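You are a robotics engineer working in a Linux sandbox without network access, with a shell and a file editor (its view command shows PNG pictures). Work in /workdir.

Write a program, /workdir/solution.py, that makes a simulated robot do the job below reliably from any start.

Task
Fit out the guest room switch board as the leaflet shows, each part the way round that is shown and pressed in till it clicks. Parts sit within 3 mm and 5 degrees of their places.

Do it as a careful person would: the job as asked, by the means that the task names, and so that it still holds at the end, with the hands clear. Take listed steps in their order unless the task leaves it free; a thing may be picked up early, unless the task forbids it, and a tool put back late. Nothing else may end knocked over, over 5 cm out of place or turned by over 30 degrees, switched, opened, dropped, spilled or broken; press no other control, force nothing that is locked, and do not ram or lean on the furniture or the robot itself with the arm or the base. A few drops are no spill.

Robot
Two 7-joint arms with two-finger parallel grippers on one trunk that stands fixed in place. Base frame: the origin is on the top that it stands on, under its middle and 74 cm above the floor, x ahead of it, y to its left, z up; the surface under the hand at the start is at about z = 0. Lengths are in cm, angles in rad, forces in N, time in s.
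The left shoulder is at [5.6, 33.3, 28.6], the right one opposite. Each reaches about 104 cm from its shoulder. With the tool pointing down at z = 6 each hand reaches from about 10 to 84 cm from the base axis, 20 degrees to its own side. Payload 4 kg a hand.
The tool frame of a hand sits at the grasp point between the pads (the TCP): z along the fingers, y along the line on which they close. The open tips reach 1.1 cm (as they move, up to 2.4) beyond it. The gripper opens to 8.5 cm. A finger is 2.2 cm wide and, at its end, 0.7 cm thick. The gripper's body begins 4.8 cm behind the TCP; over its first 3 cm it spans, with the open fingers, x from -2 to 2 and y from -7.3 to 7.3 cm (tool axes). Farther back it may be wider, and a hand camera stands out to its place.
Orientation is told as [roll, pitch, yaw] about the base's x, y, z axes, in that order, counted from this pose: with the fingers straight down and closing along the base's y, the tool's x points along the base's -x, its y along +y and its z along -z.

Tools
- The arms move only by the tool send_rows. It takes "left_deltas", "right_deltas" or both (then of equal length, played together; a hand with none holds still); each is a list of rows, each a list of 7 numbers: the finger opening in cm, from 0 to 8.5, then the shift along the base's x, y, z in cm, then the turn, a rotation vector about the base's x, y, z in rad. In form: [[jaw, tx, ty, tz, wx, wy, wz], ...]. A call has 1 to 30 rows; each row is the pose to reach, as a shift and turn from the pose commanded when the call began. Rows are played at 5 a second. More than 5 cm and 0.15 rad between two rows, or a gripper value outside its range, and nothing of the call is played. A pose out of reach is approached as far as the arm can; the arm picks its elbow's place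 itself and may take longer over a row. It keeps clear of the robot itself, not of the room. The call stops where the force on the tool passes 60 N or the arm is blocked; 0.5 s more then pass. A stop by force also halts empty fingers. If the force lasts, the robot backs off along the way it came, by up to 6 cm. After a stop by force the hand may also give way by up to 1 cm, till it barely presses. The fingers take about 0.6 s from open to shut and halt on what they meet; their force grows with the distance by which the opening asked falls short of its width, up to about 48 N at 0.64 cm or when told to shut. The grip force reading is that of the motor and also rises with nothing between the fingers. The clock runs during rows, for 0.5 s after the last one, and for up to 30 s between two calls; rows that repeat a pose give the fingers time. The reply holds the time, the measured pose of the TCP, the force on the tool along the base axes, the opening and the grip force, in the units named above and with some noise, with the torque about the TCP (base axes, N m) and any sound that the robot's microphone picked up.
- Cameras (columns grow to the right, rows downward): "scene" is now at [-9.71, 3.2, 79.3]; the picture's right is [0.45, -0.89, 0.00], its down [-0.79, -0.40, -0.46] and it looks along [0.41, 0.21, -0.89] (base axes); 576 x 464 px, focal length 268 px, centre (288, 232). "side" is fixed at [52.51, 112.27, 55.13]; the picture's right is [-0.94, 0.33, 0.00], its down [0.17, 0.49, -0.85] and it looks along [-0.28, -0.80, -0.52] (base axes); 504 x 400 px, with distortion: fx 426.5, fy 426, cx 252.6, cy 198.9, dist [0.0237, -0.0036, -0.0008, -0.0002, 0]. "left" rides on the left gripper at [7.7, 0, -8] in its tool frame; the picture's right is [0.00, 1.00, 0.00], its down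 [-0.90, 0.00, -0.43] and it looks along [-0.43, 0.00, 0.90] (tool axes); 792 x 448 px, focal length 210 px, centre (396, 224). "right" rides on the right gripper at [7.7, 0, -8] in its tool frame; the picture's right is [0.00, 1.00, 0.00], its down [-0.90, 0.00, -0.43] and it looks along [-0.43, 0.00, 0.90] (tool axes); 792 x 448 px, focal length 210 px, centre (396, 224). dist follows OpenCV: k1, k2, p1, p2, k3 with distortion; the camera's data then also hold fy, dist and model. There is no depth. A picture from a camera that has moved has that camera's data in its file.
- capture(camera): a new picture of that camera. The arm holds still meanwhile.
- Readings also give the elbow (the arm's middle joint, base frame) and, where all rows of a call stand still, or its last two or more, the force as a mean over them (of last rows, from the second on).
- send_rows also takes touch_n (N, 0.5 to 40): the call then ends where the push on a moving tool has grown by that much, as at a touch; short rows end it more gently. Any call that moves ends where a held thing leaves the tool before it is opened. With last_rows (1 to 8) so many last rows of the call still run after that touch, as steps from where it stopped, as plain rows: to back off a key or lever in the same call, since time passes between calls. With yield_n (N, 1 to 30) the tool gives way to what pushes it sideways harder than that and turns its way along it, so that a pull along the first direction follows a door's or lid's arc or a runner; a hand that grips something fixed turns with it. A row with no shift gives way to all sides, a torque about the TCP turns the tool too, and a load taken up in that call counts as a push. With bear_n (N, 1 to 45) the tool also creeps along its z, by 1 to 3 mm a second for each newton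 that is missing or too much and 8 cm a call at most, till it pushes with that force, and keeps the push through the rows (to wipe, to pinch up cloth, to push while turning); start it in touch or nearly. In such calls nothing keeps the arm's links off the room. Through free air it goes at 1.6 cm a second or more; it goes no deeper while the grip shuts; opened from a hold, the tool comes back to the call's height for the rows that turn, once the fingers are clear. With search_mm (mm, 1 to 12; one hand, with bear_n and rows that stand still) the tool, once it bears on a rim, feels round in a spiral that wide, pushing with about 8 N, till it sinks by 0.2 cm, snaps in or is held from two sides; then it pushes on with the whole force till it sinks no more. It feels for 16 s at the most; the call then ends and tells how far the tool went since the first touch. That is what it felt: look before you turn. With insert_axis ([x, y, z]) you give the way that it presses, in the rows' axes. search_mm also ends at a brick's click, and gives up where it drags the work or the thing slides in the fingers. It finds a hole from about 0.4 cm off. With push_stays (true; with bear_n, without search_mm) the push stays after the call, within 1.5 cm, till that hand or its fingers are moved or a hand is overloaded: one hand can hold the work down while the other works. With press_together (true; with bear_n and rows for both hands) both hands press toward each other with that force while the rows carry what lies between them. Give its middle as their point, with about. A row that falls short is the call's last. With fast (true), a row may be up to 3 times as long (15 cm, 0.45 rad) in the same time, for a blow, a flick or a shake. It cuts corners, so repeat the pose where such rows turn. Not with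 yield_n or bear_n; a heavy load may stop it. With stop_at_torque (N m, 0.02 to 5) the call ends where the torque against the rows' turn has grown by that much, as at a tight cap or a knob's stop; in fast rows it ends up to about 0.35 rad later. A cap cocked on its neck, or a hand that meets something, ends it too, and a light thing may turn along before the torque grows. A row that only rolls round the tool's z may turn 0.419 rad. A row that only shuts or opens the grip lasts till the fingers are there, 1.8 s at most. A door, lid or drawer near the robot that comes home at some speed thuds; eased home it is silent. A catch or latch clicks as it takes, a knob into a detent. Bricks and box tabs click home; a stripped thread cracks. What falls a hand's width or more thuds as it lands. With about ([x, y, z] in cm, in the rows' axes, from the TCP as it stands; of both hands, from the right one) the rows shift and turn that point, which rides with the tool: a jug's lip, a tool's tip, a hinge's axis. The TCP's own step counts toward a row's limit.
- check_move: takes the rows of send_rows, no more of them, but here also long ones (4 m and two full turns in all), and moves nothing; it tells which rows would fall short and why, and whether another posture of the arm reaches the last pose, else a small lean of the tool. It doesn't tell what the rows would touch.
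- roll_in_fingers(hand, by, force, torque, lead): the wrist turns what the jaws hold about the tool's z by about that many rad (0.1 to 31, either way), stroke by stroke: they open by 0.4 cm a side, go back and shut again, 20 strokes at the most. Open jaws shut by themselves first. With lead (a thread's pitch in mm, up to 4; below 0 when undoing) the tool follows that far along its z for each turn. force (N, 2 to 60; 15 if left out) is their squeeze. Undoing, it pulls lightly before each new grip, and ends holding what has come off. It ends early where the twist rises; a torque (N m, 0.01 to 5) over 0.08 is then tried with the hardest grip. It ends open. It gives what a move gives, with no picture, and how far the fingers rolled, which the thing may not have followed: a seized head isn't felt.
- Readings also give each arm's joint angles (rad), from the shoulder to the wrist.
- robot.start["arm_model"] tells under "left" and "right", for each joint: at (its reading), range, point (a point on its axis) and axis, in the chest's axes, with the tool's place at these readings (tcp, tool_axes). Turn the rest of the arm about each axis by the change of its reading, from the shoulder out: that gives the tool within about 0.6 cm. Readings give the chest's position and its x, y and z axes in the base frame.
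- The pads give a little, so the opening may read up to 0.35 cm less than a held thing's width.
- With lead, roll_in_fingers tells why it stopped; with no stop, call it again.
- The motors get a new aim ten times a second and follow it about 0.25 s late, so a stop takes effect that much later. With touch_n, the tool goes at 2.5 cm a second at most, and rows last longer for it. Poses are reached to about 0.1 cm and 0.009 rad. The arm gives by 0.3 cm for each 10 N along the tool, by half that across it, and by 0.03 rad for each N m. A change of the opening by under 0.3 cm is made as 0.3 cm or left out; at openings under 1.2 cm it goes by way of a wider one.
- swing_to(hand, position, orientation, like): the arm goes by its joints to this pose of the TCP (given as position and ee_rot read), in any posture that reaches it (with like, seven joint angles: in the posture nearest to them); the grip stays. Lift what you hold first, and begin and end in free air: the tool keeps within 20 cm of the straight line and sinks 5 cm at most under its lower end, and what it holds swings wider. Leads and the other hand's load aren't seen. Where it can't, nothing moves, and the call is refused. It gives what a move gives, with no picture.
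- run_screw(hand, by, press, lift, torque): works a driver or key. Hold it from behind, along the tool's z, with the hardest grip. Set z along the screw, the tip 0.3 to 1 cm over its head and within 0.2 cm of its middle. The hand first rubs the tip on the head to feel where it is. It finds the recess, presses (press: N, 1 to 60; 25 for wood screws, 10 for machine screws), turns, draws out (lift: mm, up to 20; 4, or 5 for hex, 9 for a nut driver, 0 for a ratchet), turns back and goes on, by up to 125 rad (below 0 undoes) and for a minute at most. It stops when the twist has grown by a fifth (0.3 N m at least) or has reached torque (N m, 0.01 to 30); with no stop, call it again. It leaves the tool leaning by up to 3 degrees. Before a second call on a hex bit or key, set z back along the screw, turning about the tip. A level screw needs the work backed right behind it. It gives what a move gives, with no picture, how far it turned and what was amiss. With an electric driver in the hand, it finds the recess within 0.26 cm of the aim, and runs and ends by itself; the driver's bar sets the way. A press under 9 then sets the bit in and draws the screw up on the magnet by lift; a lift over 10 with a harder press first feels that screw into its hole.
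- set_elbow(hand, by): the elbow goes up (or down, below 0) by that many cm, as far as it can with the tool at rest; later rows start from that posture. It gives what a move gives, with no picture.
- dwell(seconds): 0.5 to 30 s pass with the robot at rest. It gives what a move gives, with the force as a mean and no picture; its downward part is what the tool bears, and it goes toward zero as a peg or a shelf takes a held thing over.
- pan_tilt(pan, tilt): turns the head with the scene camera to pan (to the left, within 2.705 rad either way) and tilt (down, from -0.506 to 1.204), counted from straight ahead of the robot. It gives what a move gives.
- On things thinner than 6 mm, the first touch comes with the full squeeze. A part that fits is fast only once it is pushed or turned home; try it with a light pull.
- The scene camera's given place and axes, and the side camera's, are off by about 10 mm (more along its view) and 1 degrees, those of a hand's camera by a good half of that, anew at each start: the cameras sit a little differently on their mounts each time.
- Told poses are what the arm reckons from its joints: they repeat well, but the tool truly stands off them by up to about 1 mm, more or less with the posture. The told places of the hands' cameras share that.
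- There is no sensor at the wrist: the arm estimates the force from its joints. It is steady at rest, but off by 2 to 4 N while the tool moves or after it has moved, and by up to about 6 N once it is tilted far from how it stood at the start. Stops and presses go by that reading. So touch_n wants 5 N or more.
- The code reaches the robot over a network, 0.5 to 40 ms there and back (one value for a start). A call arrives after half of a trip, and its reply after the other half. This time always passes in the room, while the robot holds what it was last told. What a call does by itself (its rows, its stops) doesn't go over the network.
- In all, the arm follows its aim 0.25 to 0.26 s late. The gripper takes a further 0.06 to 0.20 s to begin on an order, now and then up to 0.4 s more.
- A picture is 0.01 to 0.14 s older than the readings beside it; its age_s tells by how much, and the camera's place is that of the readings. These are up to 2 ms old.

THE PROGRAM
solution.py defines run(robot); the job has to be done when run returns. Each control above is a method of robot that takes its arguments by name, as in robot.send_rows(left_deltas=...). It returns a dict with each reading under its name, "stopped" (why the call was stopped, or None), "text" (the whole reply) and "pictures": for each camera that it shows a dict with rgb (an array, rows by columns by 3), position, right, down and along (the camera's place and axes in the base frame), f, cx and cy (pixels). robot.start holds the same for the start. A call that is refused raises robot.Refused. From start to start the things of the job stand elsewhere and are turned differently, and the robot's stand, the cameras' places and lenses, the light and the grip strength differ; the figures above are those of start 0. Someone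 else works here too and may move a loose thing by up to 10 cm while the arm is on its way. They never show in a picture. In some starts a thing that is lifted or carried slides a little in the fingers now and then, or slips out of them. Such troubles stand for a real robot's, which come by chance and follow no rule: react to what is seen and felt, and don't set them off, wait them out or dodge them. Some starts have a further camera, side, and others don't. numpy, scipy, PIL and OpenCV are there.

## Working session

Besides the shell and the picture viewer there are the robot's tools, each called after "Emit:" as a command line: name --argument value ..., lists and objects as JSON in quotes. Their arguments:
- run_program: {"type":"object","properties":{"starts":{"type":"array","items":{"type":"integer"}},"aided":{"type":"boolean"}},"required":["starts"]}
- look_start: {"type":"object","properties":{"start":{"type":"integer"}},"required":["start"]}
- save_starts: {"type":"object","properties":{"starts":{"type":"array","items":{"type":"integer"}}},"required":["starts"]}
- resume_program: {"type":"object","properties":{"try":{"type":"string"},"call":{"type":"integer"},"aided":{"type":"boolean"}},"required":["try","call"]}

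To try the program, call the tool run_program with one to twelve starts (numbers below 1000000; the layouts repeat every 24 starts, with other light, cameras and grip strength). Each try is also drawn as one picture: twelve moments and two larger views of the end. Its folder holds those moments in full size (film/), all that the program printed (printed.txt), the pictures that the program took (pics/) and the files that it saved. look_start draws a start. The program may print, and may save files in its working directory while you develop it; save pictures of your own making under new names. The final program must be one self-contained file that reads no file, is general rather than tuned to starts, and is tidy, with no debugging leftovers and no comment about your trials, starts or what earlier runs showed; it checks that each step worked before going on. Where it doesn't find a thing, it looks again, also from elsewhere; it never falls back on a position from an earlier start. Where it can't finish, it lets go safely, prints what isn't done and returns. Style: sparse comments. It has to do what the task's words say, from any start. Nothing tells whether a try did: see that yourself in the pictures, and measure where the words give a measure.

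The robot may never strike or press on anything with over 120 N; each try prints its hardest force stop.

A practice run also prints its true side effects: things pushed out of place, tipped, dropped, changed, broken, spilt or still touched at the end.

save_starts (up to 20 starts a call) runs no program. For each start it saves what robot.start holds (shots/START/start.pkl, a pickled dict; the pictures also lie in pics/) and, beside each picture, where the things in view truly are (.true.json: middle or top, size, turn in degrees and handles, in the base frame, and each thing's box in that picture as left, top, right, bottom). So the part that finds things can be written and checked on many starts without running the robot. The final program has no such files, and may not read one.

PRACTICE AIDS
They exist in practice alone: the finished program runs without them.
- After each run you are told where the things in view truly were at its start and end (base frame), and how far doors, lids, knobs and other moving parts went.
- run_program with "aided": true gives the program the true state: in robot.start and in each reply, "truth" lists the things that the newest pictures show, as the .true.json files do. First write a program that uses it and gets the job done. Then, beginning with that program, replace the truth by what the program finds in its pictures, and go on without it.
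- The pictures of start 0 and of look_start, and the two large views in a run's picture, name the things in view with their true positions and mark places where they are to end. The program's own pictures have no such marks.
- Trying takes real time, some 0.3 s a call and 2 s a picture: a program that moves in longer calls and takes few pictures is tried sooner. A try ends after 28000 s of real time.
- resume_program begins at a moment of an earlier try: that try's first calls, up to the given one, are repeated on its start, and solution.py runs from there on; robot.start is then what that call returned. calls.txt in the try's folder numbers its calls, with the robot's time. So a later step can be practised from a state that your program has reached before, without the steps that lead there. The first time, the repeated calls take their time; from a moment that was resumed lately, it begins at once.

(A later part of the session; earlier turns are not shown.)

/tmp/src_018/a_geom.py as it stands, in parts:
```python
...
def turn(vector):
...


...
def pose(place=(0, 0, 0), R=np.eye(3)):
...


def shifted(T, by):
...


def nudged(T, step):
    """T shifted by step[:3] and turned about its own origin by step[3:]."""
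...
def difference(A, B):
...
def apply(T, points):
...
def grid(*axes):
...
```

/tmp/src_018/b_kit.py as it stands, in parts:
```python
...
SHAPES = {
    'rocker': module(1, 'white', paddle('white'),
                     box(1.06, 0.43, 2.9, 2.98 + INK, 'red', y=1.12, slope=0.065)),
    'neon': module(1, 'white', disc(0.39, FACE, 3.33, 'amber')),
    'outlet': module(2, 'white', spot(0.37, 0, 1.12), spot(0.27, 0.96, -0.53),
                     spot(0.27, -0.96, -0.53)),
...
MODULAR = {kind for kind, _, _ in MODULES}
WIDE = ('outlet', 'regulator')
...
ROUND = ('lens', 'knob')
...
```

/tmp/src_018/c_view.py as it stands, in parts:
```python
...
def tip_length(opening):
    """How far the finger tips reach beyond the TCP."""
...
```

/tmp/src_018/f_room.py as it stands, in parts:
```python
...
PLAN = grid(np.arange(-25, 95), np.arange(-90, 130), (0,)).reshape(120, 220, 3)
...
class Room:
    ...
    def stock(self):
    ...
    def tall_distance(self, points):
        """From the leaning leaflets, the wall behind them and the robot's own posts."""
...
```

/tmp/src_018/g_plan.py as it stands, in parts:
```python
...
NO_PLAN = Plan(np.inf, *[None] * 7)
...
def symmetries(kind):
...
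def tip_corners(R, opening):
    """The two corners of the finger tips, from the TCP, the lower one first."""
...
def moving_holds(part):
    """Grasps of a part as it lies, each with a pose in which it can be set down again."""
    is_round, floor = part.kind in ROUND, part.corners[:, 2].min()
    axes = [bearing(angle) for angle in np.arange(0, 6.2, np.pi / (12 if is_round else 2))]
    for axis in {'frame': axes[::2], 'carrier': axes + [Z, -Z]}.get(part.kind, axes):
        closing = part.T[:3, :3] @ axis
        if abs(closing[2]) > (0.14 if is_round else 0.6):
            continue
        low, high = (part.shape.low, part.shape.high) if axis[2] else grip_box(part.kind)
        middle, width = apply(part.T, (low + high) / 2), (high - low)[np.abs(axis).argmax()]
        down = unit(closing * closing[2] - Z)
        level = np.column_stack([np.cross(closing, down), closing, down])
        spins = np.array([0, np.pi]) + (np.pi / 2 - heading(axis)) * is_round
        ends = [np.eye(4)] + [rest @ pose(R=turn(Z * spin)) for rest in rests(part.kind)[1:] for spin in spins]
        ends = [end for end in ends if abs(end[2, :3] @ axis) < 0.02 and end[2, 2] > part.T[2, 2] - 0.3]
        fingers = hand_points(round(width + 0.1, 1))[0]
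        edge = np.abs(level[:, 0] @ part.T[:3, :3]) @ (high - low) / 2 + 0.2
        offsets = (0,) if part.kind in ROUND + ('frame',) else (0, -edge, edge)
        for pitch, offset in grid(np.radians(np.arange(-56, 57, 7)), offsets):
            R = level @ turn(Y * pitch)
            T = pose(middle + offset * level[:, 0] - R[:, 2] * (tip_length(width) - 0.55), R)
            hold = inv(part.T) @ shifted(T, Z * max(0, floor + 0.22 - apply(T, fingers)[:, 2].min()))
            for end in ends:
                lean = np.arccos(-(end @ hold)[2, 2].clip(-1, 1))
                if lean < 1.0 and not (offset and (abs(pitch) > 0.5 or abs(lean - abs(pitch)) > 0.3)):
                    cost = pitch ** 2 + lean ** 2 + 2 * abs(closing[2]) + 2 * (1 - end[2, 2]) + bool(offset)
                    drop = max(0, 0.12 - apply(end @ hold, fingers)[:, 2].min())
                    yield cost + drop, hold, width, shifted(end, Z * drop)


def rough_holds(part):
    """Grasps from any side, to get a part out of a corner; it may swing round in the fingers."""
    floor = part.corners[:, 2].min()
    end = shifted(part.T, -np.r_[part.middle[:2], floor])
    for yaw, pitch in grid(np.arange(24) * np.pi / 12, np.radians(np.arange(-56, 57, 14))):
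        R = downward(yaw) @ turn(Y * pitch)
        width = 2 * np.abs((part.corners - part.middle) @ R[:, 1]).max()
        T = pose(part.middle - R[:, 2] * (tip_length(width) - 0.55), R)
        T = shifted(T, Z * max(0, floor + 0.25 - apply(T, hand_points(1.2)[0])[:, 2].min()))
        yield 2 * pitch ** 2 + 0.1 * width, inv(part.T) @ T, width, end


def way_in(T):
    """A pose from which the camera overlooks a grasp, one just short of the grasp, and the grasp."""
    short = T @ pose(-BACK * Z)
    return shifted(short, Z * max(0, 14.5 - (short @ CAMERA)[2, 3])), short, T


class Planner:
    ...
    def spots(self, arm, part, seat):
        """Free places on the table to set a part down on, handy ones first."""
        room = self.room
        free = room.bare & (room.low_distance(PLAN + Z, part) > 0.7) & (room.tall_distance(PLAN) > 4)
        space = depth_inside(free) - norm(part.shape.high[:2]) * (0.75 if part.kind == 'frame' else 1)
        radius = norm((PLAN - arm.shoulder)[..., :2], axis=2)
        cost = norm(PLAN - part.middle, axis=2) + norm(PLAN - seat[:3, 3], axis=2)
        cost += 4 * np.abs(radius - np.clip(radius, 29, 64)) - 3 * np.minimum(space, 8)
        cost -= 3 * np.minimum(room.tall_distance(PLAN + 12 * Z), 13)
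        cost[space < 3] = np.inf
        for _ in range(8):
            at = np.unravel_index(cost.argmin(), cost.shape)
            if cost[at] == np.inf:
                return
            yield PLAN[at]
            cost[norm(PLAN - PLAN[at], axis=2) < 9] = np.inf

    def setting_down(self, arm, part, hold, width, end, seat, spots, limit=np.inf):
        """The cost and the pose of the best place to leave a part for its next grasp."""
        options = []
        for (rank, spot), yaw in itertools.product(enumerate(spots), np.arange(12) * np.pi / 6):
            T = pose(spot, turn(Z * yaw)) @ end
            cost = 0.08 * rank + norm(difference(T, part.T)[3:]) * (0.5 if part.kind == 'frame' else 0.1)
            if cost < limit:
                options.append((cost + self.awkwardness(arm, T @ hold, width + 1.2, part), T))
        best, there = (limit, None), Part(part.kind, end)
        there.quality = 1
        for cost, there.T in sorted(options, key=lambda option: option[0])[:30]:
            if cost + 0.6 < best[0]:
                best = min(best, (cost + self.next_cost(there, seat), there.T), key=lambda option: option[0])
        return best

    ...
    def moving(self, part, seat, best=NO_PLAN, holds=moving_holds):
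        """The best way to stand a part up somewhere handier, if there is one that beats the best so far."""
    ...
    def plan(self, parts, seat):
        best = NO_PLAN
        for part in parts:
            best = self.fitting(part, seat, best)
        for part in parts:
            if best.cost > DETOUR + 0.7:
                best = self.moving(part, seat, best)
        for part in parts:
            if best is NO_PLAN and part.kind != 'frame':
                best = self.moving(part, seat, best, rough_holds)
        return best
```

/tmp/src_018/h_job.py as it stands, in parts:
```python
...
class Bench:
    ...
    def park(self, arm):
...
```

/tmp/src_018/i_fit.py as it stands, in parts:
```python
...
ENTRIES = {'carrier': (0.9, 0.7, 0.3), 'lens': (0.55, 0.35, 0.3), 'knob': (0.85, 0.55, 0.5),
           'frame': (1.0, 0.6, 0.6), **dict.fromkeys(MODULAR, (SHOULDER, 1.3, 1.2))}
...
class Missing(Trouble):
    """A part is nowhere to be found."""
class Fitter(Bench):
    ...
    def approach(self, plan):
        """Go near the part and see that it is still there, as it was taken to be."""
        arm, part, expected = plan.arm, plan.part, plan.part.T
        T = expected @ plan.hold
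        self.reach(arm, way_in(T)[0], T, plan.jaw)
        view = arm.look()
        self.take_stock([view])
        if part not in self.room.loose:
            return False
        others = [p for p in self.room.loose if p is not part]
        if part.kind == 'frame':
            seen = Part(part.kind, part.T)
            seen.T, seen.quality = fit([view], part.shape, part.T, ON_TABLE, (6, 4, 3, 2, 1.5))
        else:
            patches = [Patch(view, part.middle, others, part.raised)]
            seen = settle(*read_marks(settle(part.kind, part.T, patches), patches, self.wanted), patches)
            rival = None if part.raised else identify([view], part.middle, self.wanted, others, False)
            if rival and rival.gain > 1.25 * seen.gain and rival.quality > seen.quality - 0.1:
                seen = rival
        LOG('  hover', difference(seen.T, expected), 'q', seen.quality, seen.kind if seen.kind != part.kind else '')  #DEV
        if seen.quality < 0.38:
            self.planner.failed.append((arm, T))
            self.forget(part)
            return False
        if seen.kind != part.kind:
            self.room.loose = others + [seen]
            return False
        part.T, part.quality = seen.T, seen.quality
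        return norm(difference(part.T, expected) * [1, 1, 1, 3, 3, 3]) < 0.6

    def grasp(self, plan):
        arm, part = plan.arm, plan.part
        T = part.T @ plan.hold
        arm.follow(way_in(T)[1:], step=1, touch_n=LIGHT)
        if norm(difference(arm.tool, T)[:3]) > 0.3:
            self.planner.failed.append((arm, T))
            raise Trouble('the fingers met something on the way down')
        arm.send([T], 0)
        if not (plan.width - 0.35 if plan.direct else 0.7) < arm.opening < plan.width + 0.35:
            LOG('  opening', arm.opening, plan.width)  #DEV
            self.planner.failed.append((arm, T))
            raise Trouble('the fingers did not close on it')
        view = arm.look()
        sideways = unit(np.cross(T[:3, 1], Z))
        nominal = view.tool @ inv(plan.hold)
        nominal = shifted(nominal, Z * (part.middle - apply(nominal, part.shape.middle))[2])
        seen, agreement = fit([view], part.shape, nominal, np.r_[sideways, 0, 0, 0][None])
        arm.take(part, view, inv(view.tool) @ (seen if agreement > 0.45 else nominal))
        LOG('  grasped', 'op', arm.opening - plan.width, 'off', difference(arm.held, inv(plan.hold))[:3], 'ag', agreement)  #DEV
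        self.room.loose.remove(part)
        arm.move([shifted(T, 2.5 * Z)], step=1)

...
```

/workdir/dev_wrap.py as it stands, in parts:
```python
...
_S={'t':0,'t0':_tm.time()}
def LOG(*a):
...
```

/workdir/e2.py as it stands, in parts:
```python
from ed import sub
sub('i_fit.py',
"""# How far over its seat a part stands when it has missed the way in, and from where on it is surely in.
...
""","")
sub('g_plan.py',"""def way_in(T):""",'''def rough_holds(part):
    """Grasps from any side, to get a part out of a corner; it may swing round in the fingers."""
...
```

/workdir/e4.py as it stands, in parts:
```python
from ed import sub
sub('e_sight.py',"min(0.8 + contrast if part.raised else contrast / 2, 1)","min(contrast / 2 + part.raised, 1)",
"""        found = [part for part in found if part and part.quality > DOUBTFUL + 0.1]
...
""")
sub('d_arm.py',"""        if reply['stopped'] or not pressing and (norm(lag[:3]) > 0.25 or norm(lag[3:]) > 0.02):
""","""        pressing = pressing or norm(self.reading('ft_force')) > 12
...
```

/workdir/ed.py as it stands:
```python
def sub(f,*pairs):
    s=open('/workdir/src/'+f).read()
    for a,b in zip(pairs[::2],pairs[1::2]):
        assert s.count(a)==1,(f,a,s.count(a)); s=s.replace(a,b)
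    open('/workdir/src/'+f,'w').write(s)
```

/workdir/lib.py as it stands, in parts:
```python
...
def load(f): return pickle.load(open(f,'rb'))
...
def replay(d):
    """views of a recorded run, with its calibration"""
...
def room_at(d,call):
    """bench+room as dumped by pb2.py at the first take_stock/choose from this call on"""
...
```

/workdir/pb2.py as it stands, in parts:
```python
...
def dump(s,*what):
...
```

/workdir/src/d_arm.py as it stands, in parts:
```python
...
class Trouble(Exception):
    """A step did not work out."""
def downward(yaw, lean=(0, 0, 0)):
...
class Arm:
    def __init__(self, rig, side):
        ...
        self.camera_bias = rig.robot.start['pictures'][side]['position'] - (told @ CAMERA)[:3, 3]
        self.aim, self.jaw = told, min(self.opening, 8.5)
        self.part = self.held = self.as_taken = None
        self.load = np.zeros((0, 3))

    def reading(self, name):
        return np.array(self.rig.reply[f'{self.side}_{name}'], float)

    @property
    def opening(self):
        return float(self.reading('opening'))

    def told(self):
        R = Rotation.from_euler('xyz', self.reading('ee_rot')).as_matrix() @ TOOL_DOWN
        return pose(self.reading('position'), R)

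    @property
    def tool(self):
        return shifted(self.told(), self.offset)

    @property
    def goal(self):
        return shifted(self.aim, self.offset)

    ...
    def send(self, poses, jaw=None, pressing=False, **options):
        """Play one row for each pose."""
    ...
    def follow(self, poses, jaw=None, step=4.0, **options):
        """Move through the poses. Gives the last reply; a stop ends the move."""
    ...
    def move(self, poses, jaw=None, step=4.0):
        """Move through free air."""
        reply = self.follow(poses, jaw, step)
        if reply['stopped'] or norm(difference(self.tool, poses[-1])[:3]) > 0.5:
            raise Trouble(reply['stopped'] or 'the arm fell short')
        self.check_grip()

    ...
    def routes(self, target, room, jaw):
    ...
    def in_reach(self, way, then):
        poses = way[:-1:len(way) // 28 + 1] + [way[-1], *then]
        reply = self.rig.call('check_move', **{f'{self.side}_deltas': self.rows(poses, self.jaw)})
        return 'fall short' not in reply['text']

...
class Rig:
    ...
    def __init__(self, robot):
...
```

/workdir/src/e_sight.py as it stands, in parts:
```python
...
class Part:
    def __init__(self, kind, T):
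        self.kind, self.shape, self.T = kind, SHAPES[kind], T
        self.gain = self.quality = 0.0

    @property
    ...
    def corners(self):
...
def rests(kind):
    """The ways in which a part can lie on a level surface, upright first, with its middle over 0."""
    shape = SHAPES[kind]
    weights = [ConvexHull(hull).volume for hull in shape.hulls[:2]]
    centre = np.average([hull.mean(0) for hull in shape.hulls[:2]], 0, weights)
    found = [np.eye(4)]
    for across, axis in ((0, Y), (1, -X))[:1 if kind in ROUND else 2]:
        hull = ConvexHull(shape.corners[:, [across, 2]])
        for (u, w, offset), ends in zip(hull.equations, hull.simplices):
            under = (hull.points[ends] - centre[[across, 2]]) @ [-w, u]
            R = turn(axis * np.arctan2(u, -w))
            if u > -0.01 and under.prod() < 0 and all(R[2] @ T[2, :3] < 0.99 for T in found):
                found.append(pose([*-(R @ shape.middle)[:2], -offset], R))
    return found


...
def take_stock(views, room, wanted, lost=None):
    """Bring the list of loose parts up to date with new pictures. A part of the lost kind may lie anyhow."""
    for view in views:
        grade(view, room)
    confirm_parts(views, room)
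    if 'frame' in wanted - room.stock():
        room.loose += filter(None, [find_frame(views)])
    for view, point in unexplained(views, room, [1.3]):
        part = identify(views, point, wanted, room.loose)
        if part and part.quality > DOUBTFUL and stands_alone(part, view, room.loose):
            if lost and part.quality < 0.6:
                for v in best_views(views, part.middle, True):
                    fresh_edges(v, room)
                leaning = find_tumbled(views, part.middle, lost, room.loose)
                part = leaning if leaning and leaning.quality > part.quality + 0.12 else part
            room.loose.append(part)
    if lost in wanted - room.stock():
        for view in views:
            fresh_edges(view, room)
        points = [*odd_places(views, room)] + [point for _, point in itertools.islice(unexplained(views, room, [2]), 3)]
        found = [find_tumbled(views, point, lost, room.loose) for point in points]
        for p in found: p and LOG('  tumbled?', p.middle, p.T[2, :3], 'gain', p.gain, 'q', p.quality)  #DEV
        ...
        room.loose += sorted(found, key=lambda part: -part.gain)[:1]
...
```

```bash
cd /workdir && cat > e5.py <<'E'
from ed import sub
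sub('d_arm.py',"""        reply = self.follow(poses, jaw, step)
        if reply['stopped'] or norm(""","""        reply = self.follow(poses, jaw, step)
        if not reply['stopped'] and 0.25 < norm(difference(self.goal, poses[-1])[:3]) < 3:
            reply = self.follow(poses[-1:], step=1)
        if reply['stopped'] or norm(""")
sub('i_fit.py',"        arm.send([T], 0)\n","        arm.send([T], 0, pressing=True)\n",
"""        if seen.kind != part.kind:
            self.room.loose""","""        if seen.kind != part.kind and not seen.may_be(part.kind):
            self.room.loose""")
sub('e_sight.py',"""    @property
    def blocks(self):
        return [apply(self.T, hull) for hull in self.shape.hulls[:4]]
""","""    @property
    def blocks(self):
        return [apply(self.T, hull) for hull in self.shape.hulls[:4]]

    def may_be(self, kind):
        \"\"\"Modules of one width are hard to tell apart unless they face up.\"\"\"
        return self.T[2, 2] < 0.9 and {kind, self.kind} <= MODULAR and (kind in WIDE) == (self.kind in WIDE)
""",
"""    def __init__(self, kind, T):
        self.kind, self.shape, self.T = kind, SHAPES[kind], T
        self.gain = self.quality = 0.0
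""","""    def __init__(self, kind, T, quality=0.0):
        self.kind, self.shape, self.T = kind, SHAPES[kind], T
        self.gain, self.quality = 0.0, quality
""",
"""    shape = SHAPES[kind]
    weights =""","""    shape = SHAPES[kind]
    solid = np.vstack(shape.hulls[:3 if kind in ('neon', 'regulator') else 2])
    weights =""",
"hull = ConvexHull(shape.corners[:, [across, 2]])","hull = ConvexHull(solid[:, [across, 2]])",
"""                part = leaning if leaning and leaning.quality > part.quality + 0.12 else part
""","""                part = leaning if leaning and leaning.quality > part.quality + 0.12 else part
            missing = wanted - room.stock()
            if part.kind not in missing:
                part = Part(next(filter(part.may_be, missing), part.kind), part.T, part.quality)
""")
s=open('src/g_plan.py').read()
a=s.index("def rough_holds("); b=s.index("def way_in(")
s=s[:a]+'''def rough_holds(part):
    """Grasps of what stands out of a cornered or wedged part, which may swing round in the fingers."""
    points = apply(part.T, part.shape.samples[:, :3])
    floor, top = points[:, 2].min(), points[:, 2].max()
    end = shifted(part.T, -np.r_[part.middle[:2], floor])
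    depths = np.unique(np.minimum([1.0, 1.5, 2.0], top - floor - 0.25))
    for depth, yaw, pitch in grid(depths, np.arange(24) * np.pi / 12, np.radians(np.arange(-56, 57, 14))):
        R = downward(yaw) @ turn(Y * pitch)
        upper = points[points[:, 2] > top - depth] @ downward(yaw)
        middle, width = downward(yaw) @ (upper.min(0) + upper.max(0)) / 2, np.ptp(upper[:, 1])
        T = pose(middle - R[:, 2] * (tip_length(width) - 0.55), R)
        T[2, 3] = top - depth - tip_corners(R, width / 2)[0][2]
        askew = 1 - np.abs(R[:, 1] @ part.T[:3, :3]).max()
        yield 2 * pitch ** 2 + 8 * askew + 2 * (2 - depth), inv(part.T) @ T, width, end


'''+s[b:]
open('src/g_plan.py','w').write(s)
sub('g_plan.py',"""        best, there = (limit, None), Part(part.kind, end)
        there.quality = 1
""","""        best, there = (limit, None), Part(part.kind, end, 1.0)
""",
"""        offsets = (0,) if part.kind in ROUND + ('frame',) else (0, -edge, edge)
""","""        offsets = (0,) if is_round else (0, -min(edge, 3), min(edge, 3))
""",
"""        for part in parts:
            if best is NO_PLAN and part.kind != 'frame':
                best = self.moving(part, seat, best, rough_holds)
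""","""        for part in parts:
            if best is NO_PLAN and part.kind == 'frame':
                part.T = part.T @ symmetries('frame')[1]
                best = self.moving(part, seat)
            elif best is NO_PLAN:
                best = self.moving(part, seat, holds=rough_holds)
""")
E
python3 e5.py; cat > q1.py <<'E'
from lib import *
for k in SHAPES:
    if k!='frame': print(k,[(T[2,:3].round(2).tolist(),round(T[2,3],2)) for T in rests(k)[1:]])
E
python3 q1.py | sed 's/np.float64//g'; sleep 200; cat /tmp/pb2.log
```

```text
rocker [([-0.99, 0.0, 0.13], (0.92)), ([-0.0, 0.0, -1.0], (2.78)), ([0.0, -0.97, 0.26], (1.69))]
neon [([-0.99, 0.0, 0.13], (0.92)), ([-0.58, 0.0, -0.81], (2.94)), ([0.0, 0.0, -1.0], (3.33)), ([0.0, -0.97, 0.26], (1.69)), ([0.0, -0.29, -0.96], (3.3))]
outlet [([-0.99, 0.0, 0.13], (2.13)), ([-0.0, 0.0, -1.0], (2.78)), ([0.0, -0.97, 0.26], (1.69))]
fuse holder [([-0.99, 0.0, 0.13], (0.92)), ([-0.0, 0.0, -1.0], (2.78)), ([0.0, -0.97, 0.26], (1.69))]
regulator [([-0.37, 0.0, -0.93], (3.47)), ([-0.99, 0.0, 0.13], (2.13)), ([0.0, 0.0, -1.0], (3.62)), ([0.0, -0.97, 0.26], (1.69)), ([0.0, -0.4, -0.92], (3.44))]
aerial [([-0.99, 0.0, 0.13], (0.92)), ([-0.0, 0.0, -1.0], (2.78)), ([0.0, -0.97, 0.26], (1.69))]
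chime [([-0.99, 0.0, 0.13], (0.92)), ([-0.0, 0.0, -1.0], (2.78)), ([0.0, -0.97, 0.26], (1.69))]
carrier [([-1.0, 0.0, 0.0], (0.72)), ([-0.0, 0.0, -1.0], (2.14)), ([0.0, -1.0, 0.0], (1.57)), ([0.0, -0.92, 0.39], (1.1))]
lens [([-1.0, 0.0, 0.0], (0.74)), ([0.0, 0.0, -1.0], (1.12))]
knob [([-1.0, 0.0, 0.0], (1.29)), ([0.0, 0.0, -1.0], (1.2))]
runs/018_start25 enough
runs/018_start19 enough
runs/018_start21 enough
```

```bash
cd /workdir && cat > q1.py <<'E'
from lib import *
import time,lib,os
def show(p): return 'NONE' if p is NO_PLAN else (round(p.cost,1),p.arm.side,round(p.width,2),p.goal[:3,3].round(1),p.goal[2,:3].round(2),'tool',(p.part.T@p.hold)[:3,3].round(1),(p.part.T@p.hold)[:3,2].round(2))
b,view,p,what=room_at('runs/018_start25',206); r=b.room
F=Fitter(b.rig.robot); W=Counter(k for k,_ in F.steps[len(r.fitted):]); n=len(r.loose)
take_stock([view(i) for i in range(p-3,p)],r,W,'rocker'); P=r.loose[-1]; print(n,len(r.loose),P.kind,P.middle,P.T[2,:3],P.quality)
pl=Planner(r,b.arms); seat=r.board@F.steps[len(r.fitted)][1]
def chain(P,seat):
    for i in range(5):
        t=time.time(); p=pl.plan([P],seat); print('  ',P.kind,show(p),round(time.time()-t,1))
        if p is NO_PLAN or p.direct: break
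        P.T=p.goal
chain(P,seat)
for k in ROUND:
    P=[q for q in r.loose if q.kind==k][0]; P.T=pose(P.middle*[1,1,0])@rests(k)[2]; chain(P,r.board@dict(F.steps)[k])
for d,c in (('21',1066),('24',514),('24',919),('24',1041)):
    if not os.path.exists(f'runs/018_start{d}/rooms.pkl'): continue
    R=[x for x in load(f'runs/018_start{d}/rooms.pkl') if x[2][0]=='choose']; pickle.dump(R,open('/tmp/rooms.pkl','wb'))
    b,view,n,L=replay(f'runs/018_start{d}'); i,p,what,s=next(x for x in R if x[0]>=c); loose,fitted,b.room.bare,b.room.clutter=pickle.loads(s)
    b.room.loose=[Part(*x) for x in loose]; b.room.fitted=[Part(*x) for x in fitted]
    t=time.time(); print(d,i,show(Planner(b.room,b.arms).plan([q for q in b.room.loose if q.kind==what[1]],what[2])),round(time.time()-t,1))
E
python3 q1.py | sed 's/np.float64//g;s/array//g;s/  */ /g'
```

```text
13 14 rocker [39.401 47.849 1.165] [-0. 0. -1.] 0.7033195020746889
 rocker ((11.6), 'left', (2.33), ([30.4, 56.2, 1.7]), ([ 0. , -0.97, 0.26]), 'tool', ([40. , 49.2, 2.2]), ([-0.35, -0.75, -0.56])) 4.5
 rocker ((4.0), 'left', (2.33), ([38., 54., 0.]), ([0., 0., 1.]), 'tool', ([27.5, 57.9, 3.8]), ([ 0.5 , -0.29, -0.82])) 0.3
 rocker ((0.4), 'left', (4.46), ([33.6, 34.5, 2. ]), ([0., 0., 1.]), 'tool', ([38. , 54. , 4.2]), ([ 0., 0., -1.])) 0.0
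 lens ((12.5), 'right', (1.49), ([13.4, 17. , 1.3]), ([-0.5 , -0.87, 0. ]), 'tool', ([43.3, 17.3, 2.6]), ([-0.38, 0.65, -0.66])) 18.2
 lens ((5.5), 'right', (1.49), ([14. , 17. , 0.7]), ([0., 0., 1.]), 'tool', ([15.4, 17. , 3.1]), ([-0.75, 0. , -0.66])) 2.3
 lens ((0.7), 'left', (1.49), ([33.6, 41.8, 4.8]), ([0., 0., 1.]), 'tool', ([14. , 16.5, 3.5]), ([-0. , 0.24, -0.97])) 0.3
 knob ((11.7), 'right', (2.57), ([37. , 2.4, 1.3]), ([-0.5 , -0.87, 0. ]), 'tool', ([43.9, 23.1, 2.6]), ([-0.38, 0.65, -0.66])) 17.8
 knob ((5.2), 'left', (2.57), ([37. , 3. , 0.6]), ([0., 0., 1.]), 'tool', ([37. , 4.5, 2.5]), ([-0. , -0.83, -0.56])) 0.5
 knob ((0.5), 'left', (2.57), ([26.4, 38.1, 4.8]), ([0., 0., 1.]), 'tool', ([36.8, 2.9, 3.3]), ([ 0.11, 0.06, -0.99])) 0.2
21 1066 ((4.9), 'right', (2.03), ([27. , -2. , 0.7]), ([0., 0., 1.]), 'tool', ([21.2, 20.9, 5.7]), ([ 0., 0., -1.])) 0.8
```

```bash
cd /workdir && python3 - <<'E'
from ed import sub
sub('g_plan.py',"np.minimum([1.0, 1.5, 2.0], top","np.minimum([0.6, 1.0, 1.5, 2.0], top")
E
cat /tmp/pb2.log | tail -1; sed -i 's/^chain(P,seat)$//; s/^for k in ROUND:/for k in ():/' q1.py; python3 q1.py | sed 's/np.float64//g;s/array//g;s/  */ /g'; cat > q3.py <<'E'
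from lib import *
c=Counter()
for d in sorted(glob.glob('runs/01[78]_*/')):
    for i,(m,k,r) in enumerate(load(d+'log.pkl')['log']):
        if m=='check_move' and 'fall short' in r['text']:
            import re
            c[re.sub(r'[-\d.]+','#',r['text'])[:330]]+=1
for t,n in c.most_common(5): print(n,t.replace('\n','|'))
print(sum(c.values()))
E
python3 q3.py
```

```text
runs/018_start24 enough
13 14 rocker [39.401 47.849 1.165] [-0. 0. -1.] 0.7033195020746889
21 1066 ((4.9), 'right', (2.03), ([27. , -2. , 0.7]), ([0., 0., 1.]), 'tool', ([21.2, 20.9, 5.7]), ([ 0., 0., -1.])) 0.9
24 514 ((10.2), 'right', (2.8), ([ 1.9, 16.4, 3.7]), ([-0.33, 0.53, -0.78]), 'tool', ([25.9, 28. , 6.9]), ([ 0., 0., -1.])) 11.8
24 919 ((9.2), 'right', (2.52), ([ 2.1, 17. , 3.7]), ([-0.15, -0.59, -0.8 ]), 'tool', ([25.8, 28.1, 6.9]), ([-0., 0., -1.])) 12.0
24 1041 ((9.3), 'right', (2.52), ([ 2. , 17. , 3.7]), ([-0.15, -0.58, -0.8 ]), 'tool', ([25.9, 28.1, 6.9]), ([ 0., 0., -1.])) 11.8
5 right hand would fall short: row # (row #: the arm would meet the robot's body; short by # cm and # rad; another posture of the arm reaches the last pose)
1 right hand would fall short: row #, #, #, # (row #: the arm would meet the robot's body; short by # cm and # rad; another posture of the arm reaches the last pose)
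6
```

```bash
cd /workdir && python3 - <<'E'
from ed import sub
sub('g_plan.py',"""        cost -= 3 * np.minimum(room.tall_distance(PLAN + 12 * Z), 13)
""","""        cost -= 3 * np.minimum(room.tall_distance(PLAN + 12 * Z), 13) + 2 * np.minimum(PLAN[..., 0], 13)
""")
E
cat > x_drop.py <<'E'

_ins=Fitter.insert; _done=Counter(); _cho=Fitter.choose
def _g(self): return _S.setdefault('g',np.random.default_rng(int(abs(self.room.board[0,3])*1e6)))
def _drop(self,arm,seat):
    g=_g(self); k=arm.part.kind; key=len(self.steps)
    if _done[key] or g.random()>{'rocker':.15,'frame':.6,'lens':.7,'knob':.7,'carrier':.6,'regulator':.6,'neon':.5}.get(k,.3): return _ins(self,arm,seat)
    _done[key]+=1
    home=shifted(seat@inv(arm.held),(ENTRIES[k][0]+1.7)*Z); self.park(self.left if arm is self.right else self.right)
    way=next(arm.routes(home,self.room,0),None)
    if way is None: return _ins(self,arm,seat)
    dense=[arm.goal]
    for T in way:
        a,d=dense[-1],difference(T,dense[-1]); n=int(max(norm(d[:3])/4,norm(d[3:])/.125))+1
        dense+=[nudged(a,d*i/n) for i in range(1,n+1)]
    j=int(g.uniform(.3,1)*(len(dense)-4))+1
    arm.move(dense[:j+1])
    arm.follow(dense[j+1:j+3],arm.opening+1.0,4.5)
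    LOG('DROP',k,arm.tool[:3,3]); _S['at']=1
    arm.send([shifted(arm.goal,3*Z)]); arm.send([arm.goal],0)
    raise Trouble('test drop')
def _choose(self,kind,seat):
    if kind in ROUND and not _done[kind]:
        _done[kind]=1
        if _g(self).random()<.3:
            p=[p for p in self.room.loose if p.kind==kind][0]; p.T=p.T@pose(2*p.shape.middle,turn(np.pi*Y)); _done[len(self.steps)]=1; LOG('DROP flip',kind)
    try: return _cho(self,kind,seat)
    except Trouble:
        _done['no']+=1
        if _done['no']>3: raise Missing('test: no plan')
        raise
Fitter.insert=_drop; Fitter.choose=_choose
E
./mk.sh x_drop.py; rm -rf /tmp/src_019; cp -r src /tmp/src_019; cp x_drop.py /tmp/src_019/
```

```text
(no output)
```

Emit:
run_program --starts '[28,30,31,32,33,35]' --aided true

```text
start 28: the program ran to its end; ended at 1592 s after 1230 calls; force stops 0; side effects: none; picture: runs/019_start28/film.png
truly, at the start (base frame, cm): neon indicator middle [35.4, 78.9, 1.2], turned 118.0 degrees; rocker switch middle [50.2, 71.3, 1.4], turned -116.0 degrees; rocker switch middle [19.3, 37.1, 1.4], turned -78.0 degrees; rocker switch middle [23.6, 62.1, 1.4], turned -110.0 degrees; rocker switch middle [37.8, 54.6, 1.4], turned -163.0 degrees; rocker switch middle [6.5, 72.4, 1.4], turned 159.0 degrees; rocker switch middle [37.4, 70.8, 1.4], turned 150.0 degrees; rocker switch middle [12.4, 45.5, 1.4], turned 176.0 degrees; rocker switch middle [48.5, 64.6, 1.4], turned -161.0 degrees; grey fuse holder middle [27.1, 55.0, 1.4], turned -50.0 degrees; fan regulator middle [46.3, 35.7, 1.8], turned -7.0 degrees; blue chime switch middle [7.2, 50.1, 1.4], turned 32.0 degrees; three-pin outlet middle [47.6, 47.4, 1.4], turned -124.0 degrees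; black aerial outlet middle [19.3, 68.8, 1.4], turned -120.0 degrees; three-pin outlet middle [45.1, 25.0, 1.4], turned 4.0 degrees; brown fan knob middle [17.0, 24.3, 0.7], turned 134.0 degrees
truly, at the end (base frame, cm): neon indicator middle [33.7, 41.8, 3.7], turned 90.0 degrees; rocker switch middle [33.6, 34.4, 3.4], turned -90.0 degrees; rocker switch middle [33.7, 39.3, 3.4], turned -90.0 degrees; rocker switch middle [33.6, 29.5, 3.4], turned -90.0 degrees; rocker switch middle [33.6, 24.6, 3.4], turned -90.0 degrees; rocker switch middle [33.7, 32.0, 3.4], turned -90.0 degrees; rocker switch middle [33.6, 27.1, 3.4], turned -90.0 degrees; rocker switch middle [33.6, 36.9, 3.4], turned -90.0 degrees; rocker switch middle [33.6, 22.2, 3.4], turned -90.0 degrees; grey fuse holder middle [26.5, 41.8, 3.4], turned -90.0 degrees; fan regulator middle [26.4, 38.1, 3.8], turned -90.0 degrees; blue chime switch middle [26.5, 34.4, 3.4], turned -90.0 degrees; three-pin outlet middle [26.4, 23.4, 3.4], turned -90.0 degrees; black aerial outlet middle [26.4, 27.1, 3.4], turned 90.0 degrees; three-pin outlet middle [26.4, 30.8, 3.4], turned -90.0 degrees; brown fan knob middle [17.0, 24.3, 0.7], turned 134.0 degrees
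rocker: test drop
regulator: test drop
aerial: test drop
chime: test drop
carrier: test drop
lens: it does not go in
lens: it does not go in
lens: it does not go in
lens: it did not click home
Stopped: the lens could not be fitted. Not fitted: lens, knob, frame.

start 30: the program ran to its end; ended at 1604 s after 1297 calls; force stops 0; side effects: none; picture: runs/019_start30/film.png
truly, at the start (base frame, cm): neon indicator middle [32.5, 50.5, 1.2], turned 163.0 degrees; rocker switch middle [52.9, 55.1, 1.4], turned -112.0 degrees; rocker switch middle [28.6, 42.2, 1.4], turned 83.0 degrees; rocker switch middle [18.2, 34.7, 1.4], turned 105.0 degrees; rocker switch middle [12.1, 23.8, 1.4], turned -140.0 degrees; rocker switch middle [45.1, 23.8, 1.4], turned 25.0 degrees; rocker switch middle [49.3, 63.3, 1.4], turned -11.0 degrees; rocker switch middle [12.1, 39.9, 1.4], turned -162.0 degrees; rocker switch middle [7.4, 62.5, 1.4], turned 65.0 degrees; grey fuse holder middle [36.5, 41.5, 1.4], turned 58.0 degrees; fan regulator middle [43.4, 10.4, 1.8], turned 150.0 degrees; blue chime switch middle [19.6, 47.7, 1.4], turned 66.0 degrees; three-pin outlet middle [42.1, 30.6, 1.4], turned -88.0 degrees; black aerial outlet middle [41.5, 48.1, 1.4], turned 118.0 degrees; three-pin outlet middle [19.0, 21.5, 1.4], turned -154.0 degrees; brown fan knob middle [13.5, 4.4, 0.7], turned 115.0 degrees
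truly, at the end (base frame, cm): neon indicator middle [33.7, 31.8, 3.7], turned 90.0 degrees; rocker switch middle [33.6, 14.6, 3.4], turned -90.0 degrees; rocker switch middle [33.6, 19.5, 3.4], turned -90.0 degrees; rocker switch middle [33.6, 26.9, 3.4], turned -90.0 degrees; rocker switch middle [33.6, 29.3, 3.4], turned -90.0 degrees; rocker switch middle [33.6, 22.0, 3.4], turned -90.0 degrees; rocker switch middle [33.6, 12.2, 3.4], turned -90.0 degrees; rocker switch middle [33.6, 24.4, 3.4], turned -90.0 degrees; rocker switch middle [33.6, 17.1, 3.4], turned -90.0 degrees; grey fuse holder middle [26.4, 31.8, 3.4], turned 90.0 degrees; fan regulator middle [26.4, 28.1, 3.8], turned -90.0 degrees; blue chime switch middle [26.4, 24.4, 3.4], turned -90.0 degrees; three-pin outlet middle [26.4, 20.8, 3.4], turned -90.0 degrees; black aerial outlet middle [26.4, 17.1, 3.4], turned 90.0 degrees; three-pin outlet middle [26.4, 13.4, 3.4], turned -90.0 degrees; brown fan knob middle [13.5, 4.4, 0.7], turned 115.0 degrees
rocker: test drop
neon: test drop
outlet: test drop
regulator: test drop
lens: it does not go in
lens: it does not go in
lens: it does not go in
lens: stopped in row 6 (left hand): the held thing left the tool; the commanded pose is now the measured one
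lens: it has shifted too far in the fingers
lens: it has shifted too far in the fingers
lens: it does not go in
Stopped: the lens could not be fitted. Not fitted: lens, knob, frame.

start 31: the program ran to its end; ended at 1950 s after 1527 calls; force stops 0; side effects: none; picture: runs/019_start31/film.png
truly, at the start (base frame, cm): neon indicator middle [26.0, 46.7, 1.2], turned -32.0 degrees; rocker switch middle [35.9, 44.3, 1.4], turned -161.0 degrees; rocker switch middle [28.2, 71.1, 1.4], turned -43.0 degrees; rocker switch middle [17.0, 40.5, 1.4], turned -122.0 degrees; rocker switch middle [17.1, 49.7, 1.4], turned 129.0 degrees; rocker switch middle [35.0, 50.8, 1.4], turned -55.0 degrees; rocker switch middle [43.4, 47.9, 1.4], turned 147.0 degrees; rocker switch middle [9.2, 56.5, 1.4], turned -96.0 degrees; rocker switch middle [18.2, 59.2, 1.4], turned -21.0 degrees; grey fuse holder middle [31.2, 63.7, 1.4], turned 28.0 degrees; fan regulator middle [44.5, 35.5, 1.8], turned -175.0 degrees; blue chime switch middle [50.1, 65.8, 1.4], turned 164.0 degrees; three-pin outlet middle [47.6, 57.2, 1.4], turned 26.0 degrees; black aerial outlet middle [15.6, 26.9, 1.4], turned 113.0 degrees; three-pin outlet middle [43.7, 19.5, 1.4], turned -41.0 degrees; brown fan knob middle [36.9, 3.7, 0.7], turned -3.0 degrees
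truly, at the end (base frame, cm): neon indicator middle [33.7, 36.8, 3.7], turned -90.0 degrees; rocker switch middle [33.6, 31.9, 3.4], turned -90.0 degrees; rocker switch middle [33.6, 22.1, 3.4], turned -90.0 degrees; rocker switch middle [33.6, 34.3, 3.4], turned -90.0 degrees; rocker switch middle [33.6, 29.4, 3.4], turned -90.0 degrees; rocker switch middle [33.6, 17.2, 3.4], turned -90.0 degrees; rocker switch middle [33.6, 27.0, 3.4], turned -90.0 degrees; rocker switch middle [33.6, 19.6, 3.4], turned -90.0 degrees; rocker switch middle [33.6, 24.5, 3.4], turned -90.0 degrees; grey fuse holder middle [26.4, 36.8, 3.4], turned -90.0 degrees; fan regulator middle [26.4, 33.1, 3.8], turned -90.0 degrees; blue chime switch middle [26.4, 29.4, 3.4], turned -90.0 degrees; three-pin outlet middle [26.4, 18.4, 3.4], turned -90.0 degrees; black aerial outlet middle [26.4, 22.1, 3.4], turned -90.0 degrees; three-pin outlet middle [26.4, 25.8, 3.4], turned -90.0 degrees; brown fan knob middle [36.9, 3.7, 0.7], turned -3.0 degrees
rocker: test drop
outlet: test drop
fuse holder: test drop
aerial: test drop
aerial: the fingers met something on the way down
aerial: the fingers met something on the way down
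carrier: test drop
lens: it does not go in
lens: it has shifted too far in the fingers
lens: it does not go in
lens: it does not go in
lens: it does not go in
lens: it has shifted too far in the fingers
lens: it does not go in
lens: it does not go in
Stopped: the lens could not be fitted. Not fitted: lens, knob, frame.

start 32: the program ran to its end; ended at 1734 s after 1238 calls; force stops 0; side effects: none; picture: runs/019_start32/film.png
truly, at the start (base frame, cm): neon indicator middle [20.2, 56.7, 1.2], turned -19.0 degrees; rocker switch middle [33.1, 59.0, 1.4], turned -134.0 degrees; rocker switch middle [15.0, 38.6, 1.4], turned -6.0 degrees; rocker switch middle [24.2, 42.1, 1.4], turned 92.0 degrees; rocker switch middle [40.2, 60.3, 1.4], turned 74.0 degrees; rocker switch middle [38.8, 41.5, 1.4], turned 120.0 degrees; rocker switch middle [52.6, 68.4, 1.4], turned -7.0 degrees; rocker switch middle [43.5, 25.2, 1.4], turned 70.0 degrees; rocker switch middle [14.4, 28.9, 1.4], turned -29.0 degrees; grey fuse holder middle [35.2, 52.9, 1.4], turned -118.0 degrees; fan regulator middle [40.0, 6.7, 1.8], turned 173.0 degrees; blue chime switch middle [26.5, 51.0, 1.4], turned -161.0 degrees; three-pin outlet middle [45.9, 33.2, 1.4], turned 148.0 degrees; black aerial outlet middle [50.4, 55.8, 1.4], turned -179.0 degrees; three-pin outlet middle [46.7, 18.2, 1.4], turned 84.0 degrees; brown fan knob middle [19.7, 13.2, 0.7], turned 47.0 degrees
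truly, at the end (base frame, cm): neon indicator middle [33.7, 31.8, 3.7], turned -90.0 degrees; rocker switch middle [33.6, 19.5, 3.4], turned -90.0 degrees; rocker switch middle [33.6, 29.3, 3.4], turned -90.0 degrees; rocker switch middle [33.6, 26.9, 3.4], turned -90.0 degrees; rocker switch middle [33.6, 17.1, 3.4], turned -90.0 degrees; rocker switch middle [33.6, 14.6, 3.4], turned -90.0 degrees; rocker switch middle [33.6, 22.0, 3.4], turned -90.0 degrees; rocker switch middle [33.6, 12.2, 3.4], turned -90.0 degrees; rocker switch middle [33.6, 24.5, 3.4], turned -90.0 degrees; grey fuse holder middle [26.4, 31.8, 3.4], turned 90.0 degrees; fan regulator middle [26.4, 28.1, 3.8], turned -90.0 degrees; blue chime switch middle [26.4, 24.4, 3.4], turned -90.0 degrees; three-pin outlet middle [26.4, 13.4, 3.4], turned -90.0 degrees; black aerial outlet middle [26.4, 17.1, 3.4], turned 90.0 degrees; three-pin outlet middle [26.4, 20.8, 3.4], turned -90.0 degrees; brown fan knob middle [12.6, 13.3, 0.7], turned -50.0 degrees
rocker: test drop
rocker: test drop
neon: test drop
aerial: stopped in row 9 (left hand): the held thing left the tool; the commanded pose is now the measured one
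aerial: stopped in row 9 (left hand): the held thing left the tool; the commanded pose is now the measured one
carrier: test drop
lens: test drop
lens: it does not go in
knob: test drop
knob: the arm fell short
knob: it has shifted too far in the fingers
knob: it has shifted too far in the fingers
Stopped: the knob could not be fitted. Not fitted: knob, frame.

start 33: the program ran to its end; ended at 2055 s after 1709 calls; force stops 0; side effects: none; picture: runs/019_start33/film.png
truly, at the start (base frame, cm): neon indicator middle [28.8, 56.8, 1.2], turned 8.0 degrees; rocker switch middle [26.5, 67.4, 1.4], turned -66.0 degrees; rocker switch middle [46.8, 59.0, 1.4], turned -155.0 degrees; rocker switch middle [7.6, 43.3, 1.4], turned -51.0 degrees; rocker switch middle [46.7, 72.0, 1.4], turned -124.0 degrees; rocker switch middle [38.8, 49.7, 1.4], turned -14.0 degrees; rocker switch middle [21.7, 49.9, 1.4], turned 14.0 degrees; rocker switch middle [22.0, 80.5, 1.4], turned -19.0 degrees; rocker switch middle [34.4, 59.7, 1.4], turned -88.0 degrees; grey fuse holder middle [19.0, 66.6, 1.4], turned 59.0 degrees; fan regulator middle [41.0, 33.7, 1.8], turned -107.0 degrees; blue chime switch middle [14.5, 43.9, 1.4], turned -164.0 degrees; three-pin outlet middle [45.5, 44.6, 1.4], turned 96.0 degrees; black aerial outlet middle [10.9, 62.3, 1.4], turned 173.0 degrees; three-pin outlet middle [46.5, 25.8, 1.4], turned -150.0 degrees; brown fan knob middle [15.2, 29.8, 0.7], turned -1.0 degrees
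truly, at the end (base frame, cm): neon indicator middle [33.7, 41.8, 3.7], turned 90.0 degrees; rocker switch middle [33.6, 24.6, 3.4], turned -90.0 degrees; rocker switch middle [33.6, 22.2, 3.4], turned -90.0 degrees; rocker switch middle [33.7, 39.3, 3.4], turned -90.0 degrees; rocker switch middle [33.7, 32.0, 3.4], turned -90.0 degrees; rocker switch middle [33.7, 34.4, 3.4], turned -90.0 degrees; rocker switch middle [33.7, 36.9, 3.4], turned -90.0 degrees; rocker switch middle [33.7, 29.5, 3.4], turned -90.0 degrees; rocker switch middle [33.6, 27.1, 3.4], turned -90.0 degrees; grey fuse holder middle [26.5, 41.8, 3.4], turned 90.0 degrees; fan regulator middle [26.4, 38.1, 3.8], turned -90.0 degrees; blue chime switch middle [26.5, 34.4, 3.4], turned -90.0 degrees; three-pin outlet middle [26.4, 23.4, 3.4], turned -90.0 degrees; black aerial outlet middle [26.4, 27.1, 3.4], turned 90.0 degrees; three-pin outlet middle [26.4, 30.8, 3.4], turned -90.0 degrees; brown fan knob middle [26.4, 38.1, 5.5], turned 16.0 degrees
rocker: test drop
rocker: test drop
outlet: test drop
carrier: test drop
lens: test drop
lens: the fingers did not close on it
knob: test drop
knob: it does not go in
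knob: it does not go in
knob: it does not go in
knob: it does not go in
knob: it does not go in
knob: it does not go in
frame: test drop

start 35: the program ran to its end; ended at 1514 s after 1192 calls; force stops 1, the hardest at 60 N; side effects: none; picture: runs/019_start35/film.png
truly, at the start (base frame, cm): neon indicator middle [40.2, 43.7, 1.2], turned -18.0 degrees; rocker switch middle [18.9, 49.6, 1.4], turned 145.0 degrees; rocker switch middle [27.0, 61.3, 1.4], turned -134.0 degrees; rocker switch middle [26.6, 85.5, 1.4], turned -10.0 degrees; rocker switch middle [14.6, 77.9, 1.4], turned -153.0 degrees; rocker switch middle [44.3, 56.0, 1.4], turned 173.0 degrees; rocker switch middle [3.7, 53.8, 1.4], turned 96.0 degrees; rocker switch middle [29.1, 53.1, 1.4], turned -53.0 degrees; rocker switch middle [43.7, 34.4, 1.4], turned 164.0 degrees; grey fuse holder middle [21.1, 67.3, 1.4], turned -99.0 degrees; fan regulator middle [41.8, 63.6, 1.8], turned -49.0 degrees; blue chime switch middle [37.4, 73.9, 1.4], turned 0.0 degrees; three-pin outlet middle [18.1, 41.1, 1.4], turned 12.0 degrees; black aerial outlet middle [51.2, 69.8, 1.4], turned 180.0 degrees; three-pin outlet middle [46.0, 20.5, 1.4], turned -78.0 degrees; brown fan knob middle [5.4, 22.7, 0.7], turned 171.0 degrees
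truly, at the end (base frame, cm): neon indicator middle [33.7, 41.8, 3.7], turned 90.0 degrees; rocker switch middle [33.7, 39.3, 3.4], turned -90.0 degrees; rocker switch middle [33.6, 29.5, 3.4], turned -90.0 degrees; rocker switch middle [33.6, 34.4, 3.4], turned -90.0 degrees; rocker switch middle [33.6, 32.0, 3.4], turned -90.0 degrees; rocker switch middle [33.6, 24.6, 3.4], turned -90.0 degrees; rocker switch middle [33.7, 36.9, 3.4], turned -90.0 degrees; rocker switch middle [33.6, 27.1, 3.4], turned -90.0 degrees; rocker switch middle [33.6, 22.2, 3.4], turned -90.0 degrees; grey fuse holder middle [26.4, 41.8, 3.4], turned -90.0 degrees; fan regulator middle [26.4, 38.1, 3.8], turned -90.0 degrees; blue chime switch middle [26.4, 34.4, 3.4], turned -90.0 degrees; three-pin outlet middle [26.4, 23.4, 3.4], turned -90.0 degrees; black aerial outlet middle [26.4, 27.1, 3.4], turned 90.0 degrees; three-pin outlet middle [26.4, 30.8, 3.4], turned -90.0 degrees; brown fan knob middle [5.4, 22.7, 0.7], turned 171.0 degrees
fuse holder: test drop
regulator: test drop
carrier: test drop
lens: the fingers did not close on it
lens: it does not go in
lens: it does not go in
lens: it has shifted too far in the fingers
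lens: it has shifted too far in the fingers
lens: it did not click home
lens: it does not go in
Stopped: the lens could not be fitted. Not fitted: lens, knob, frame.
```

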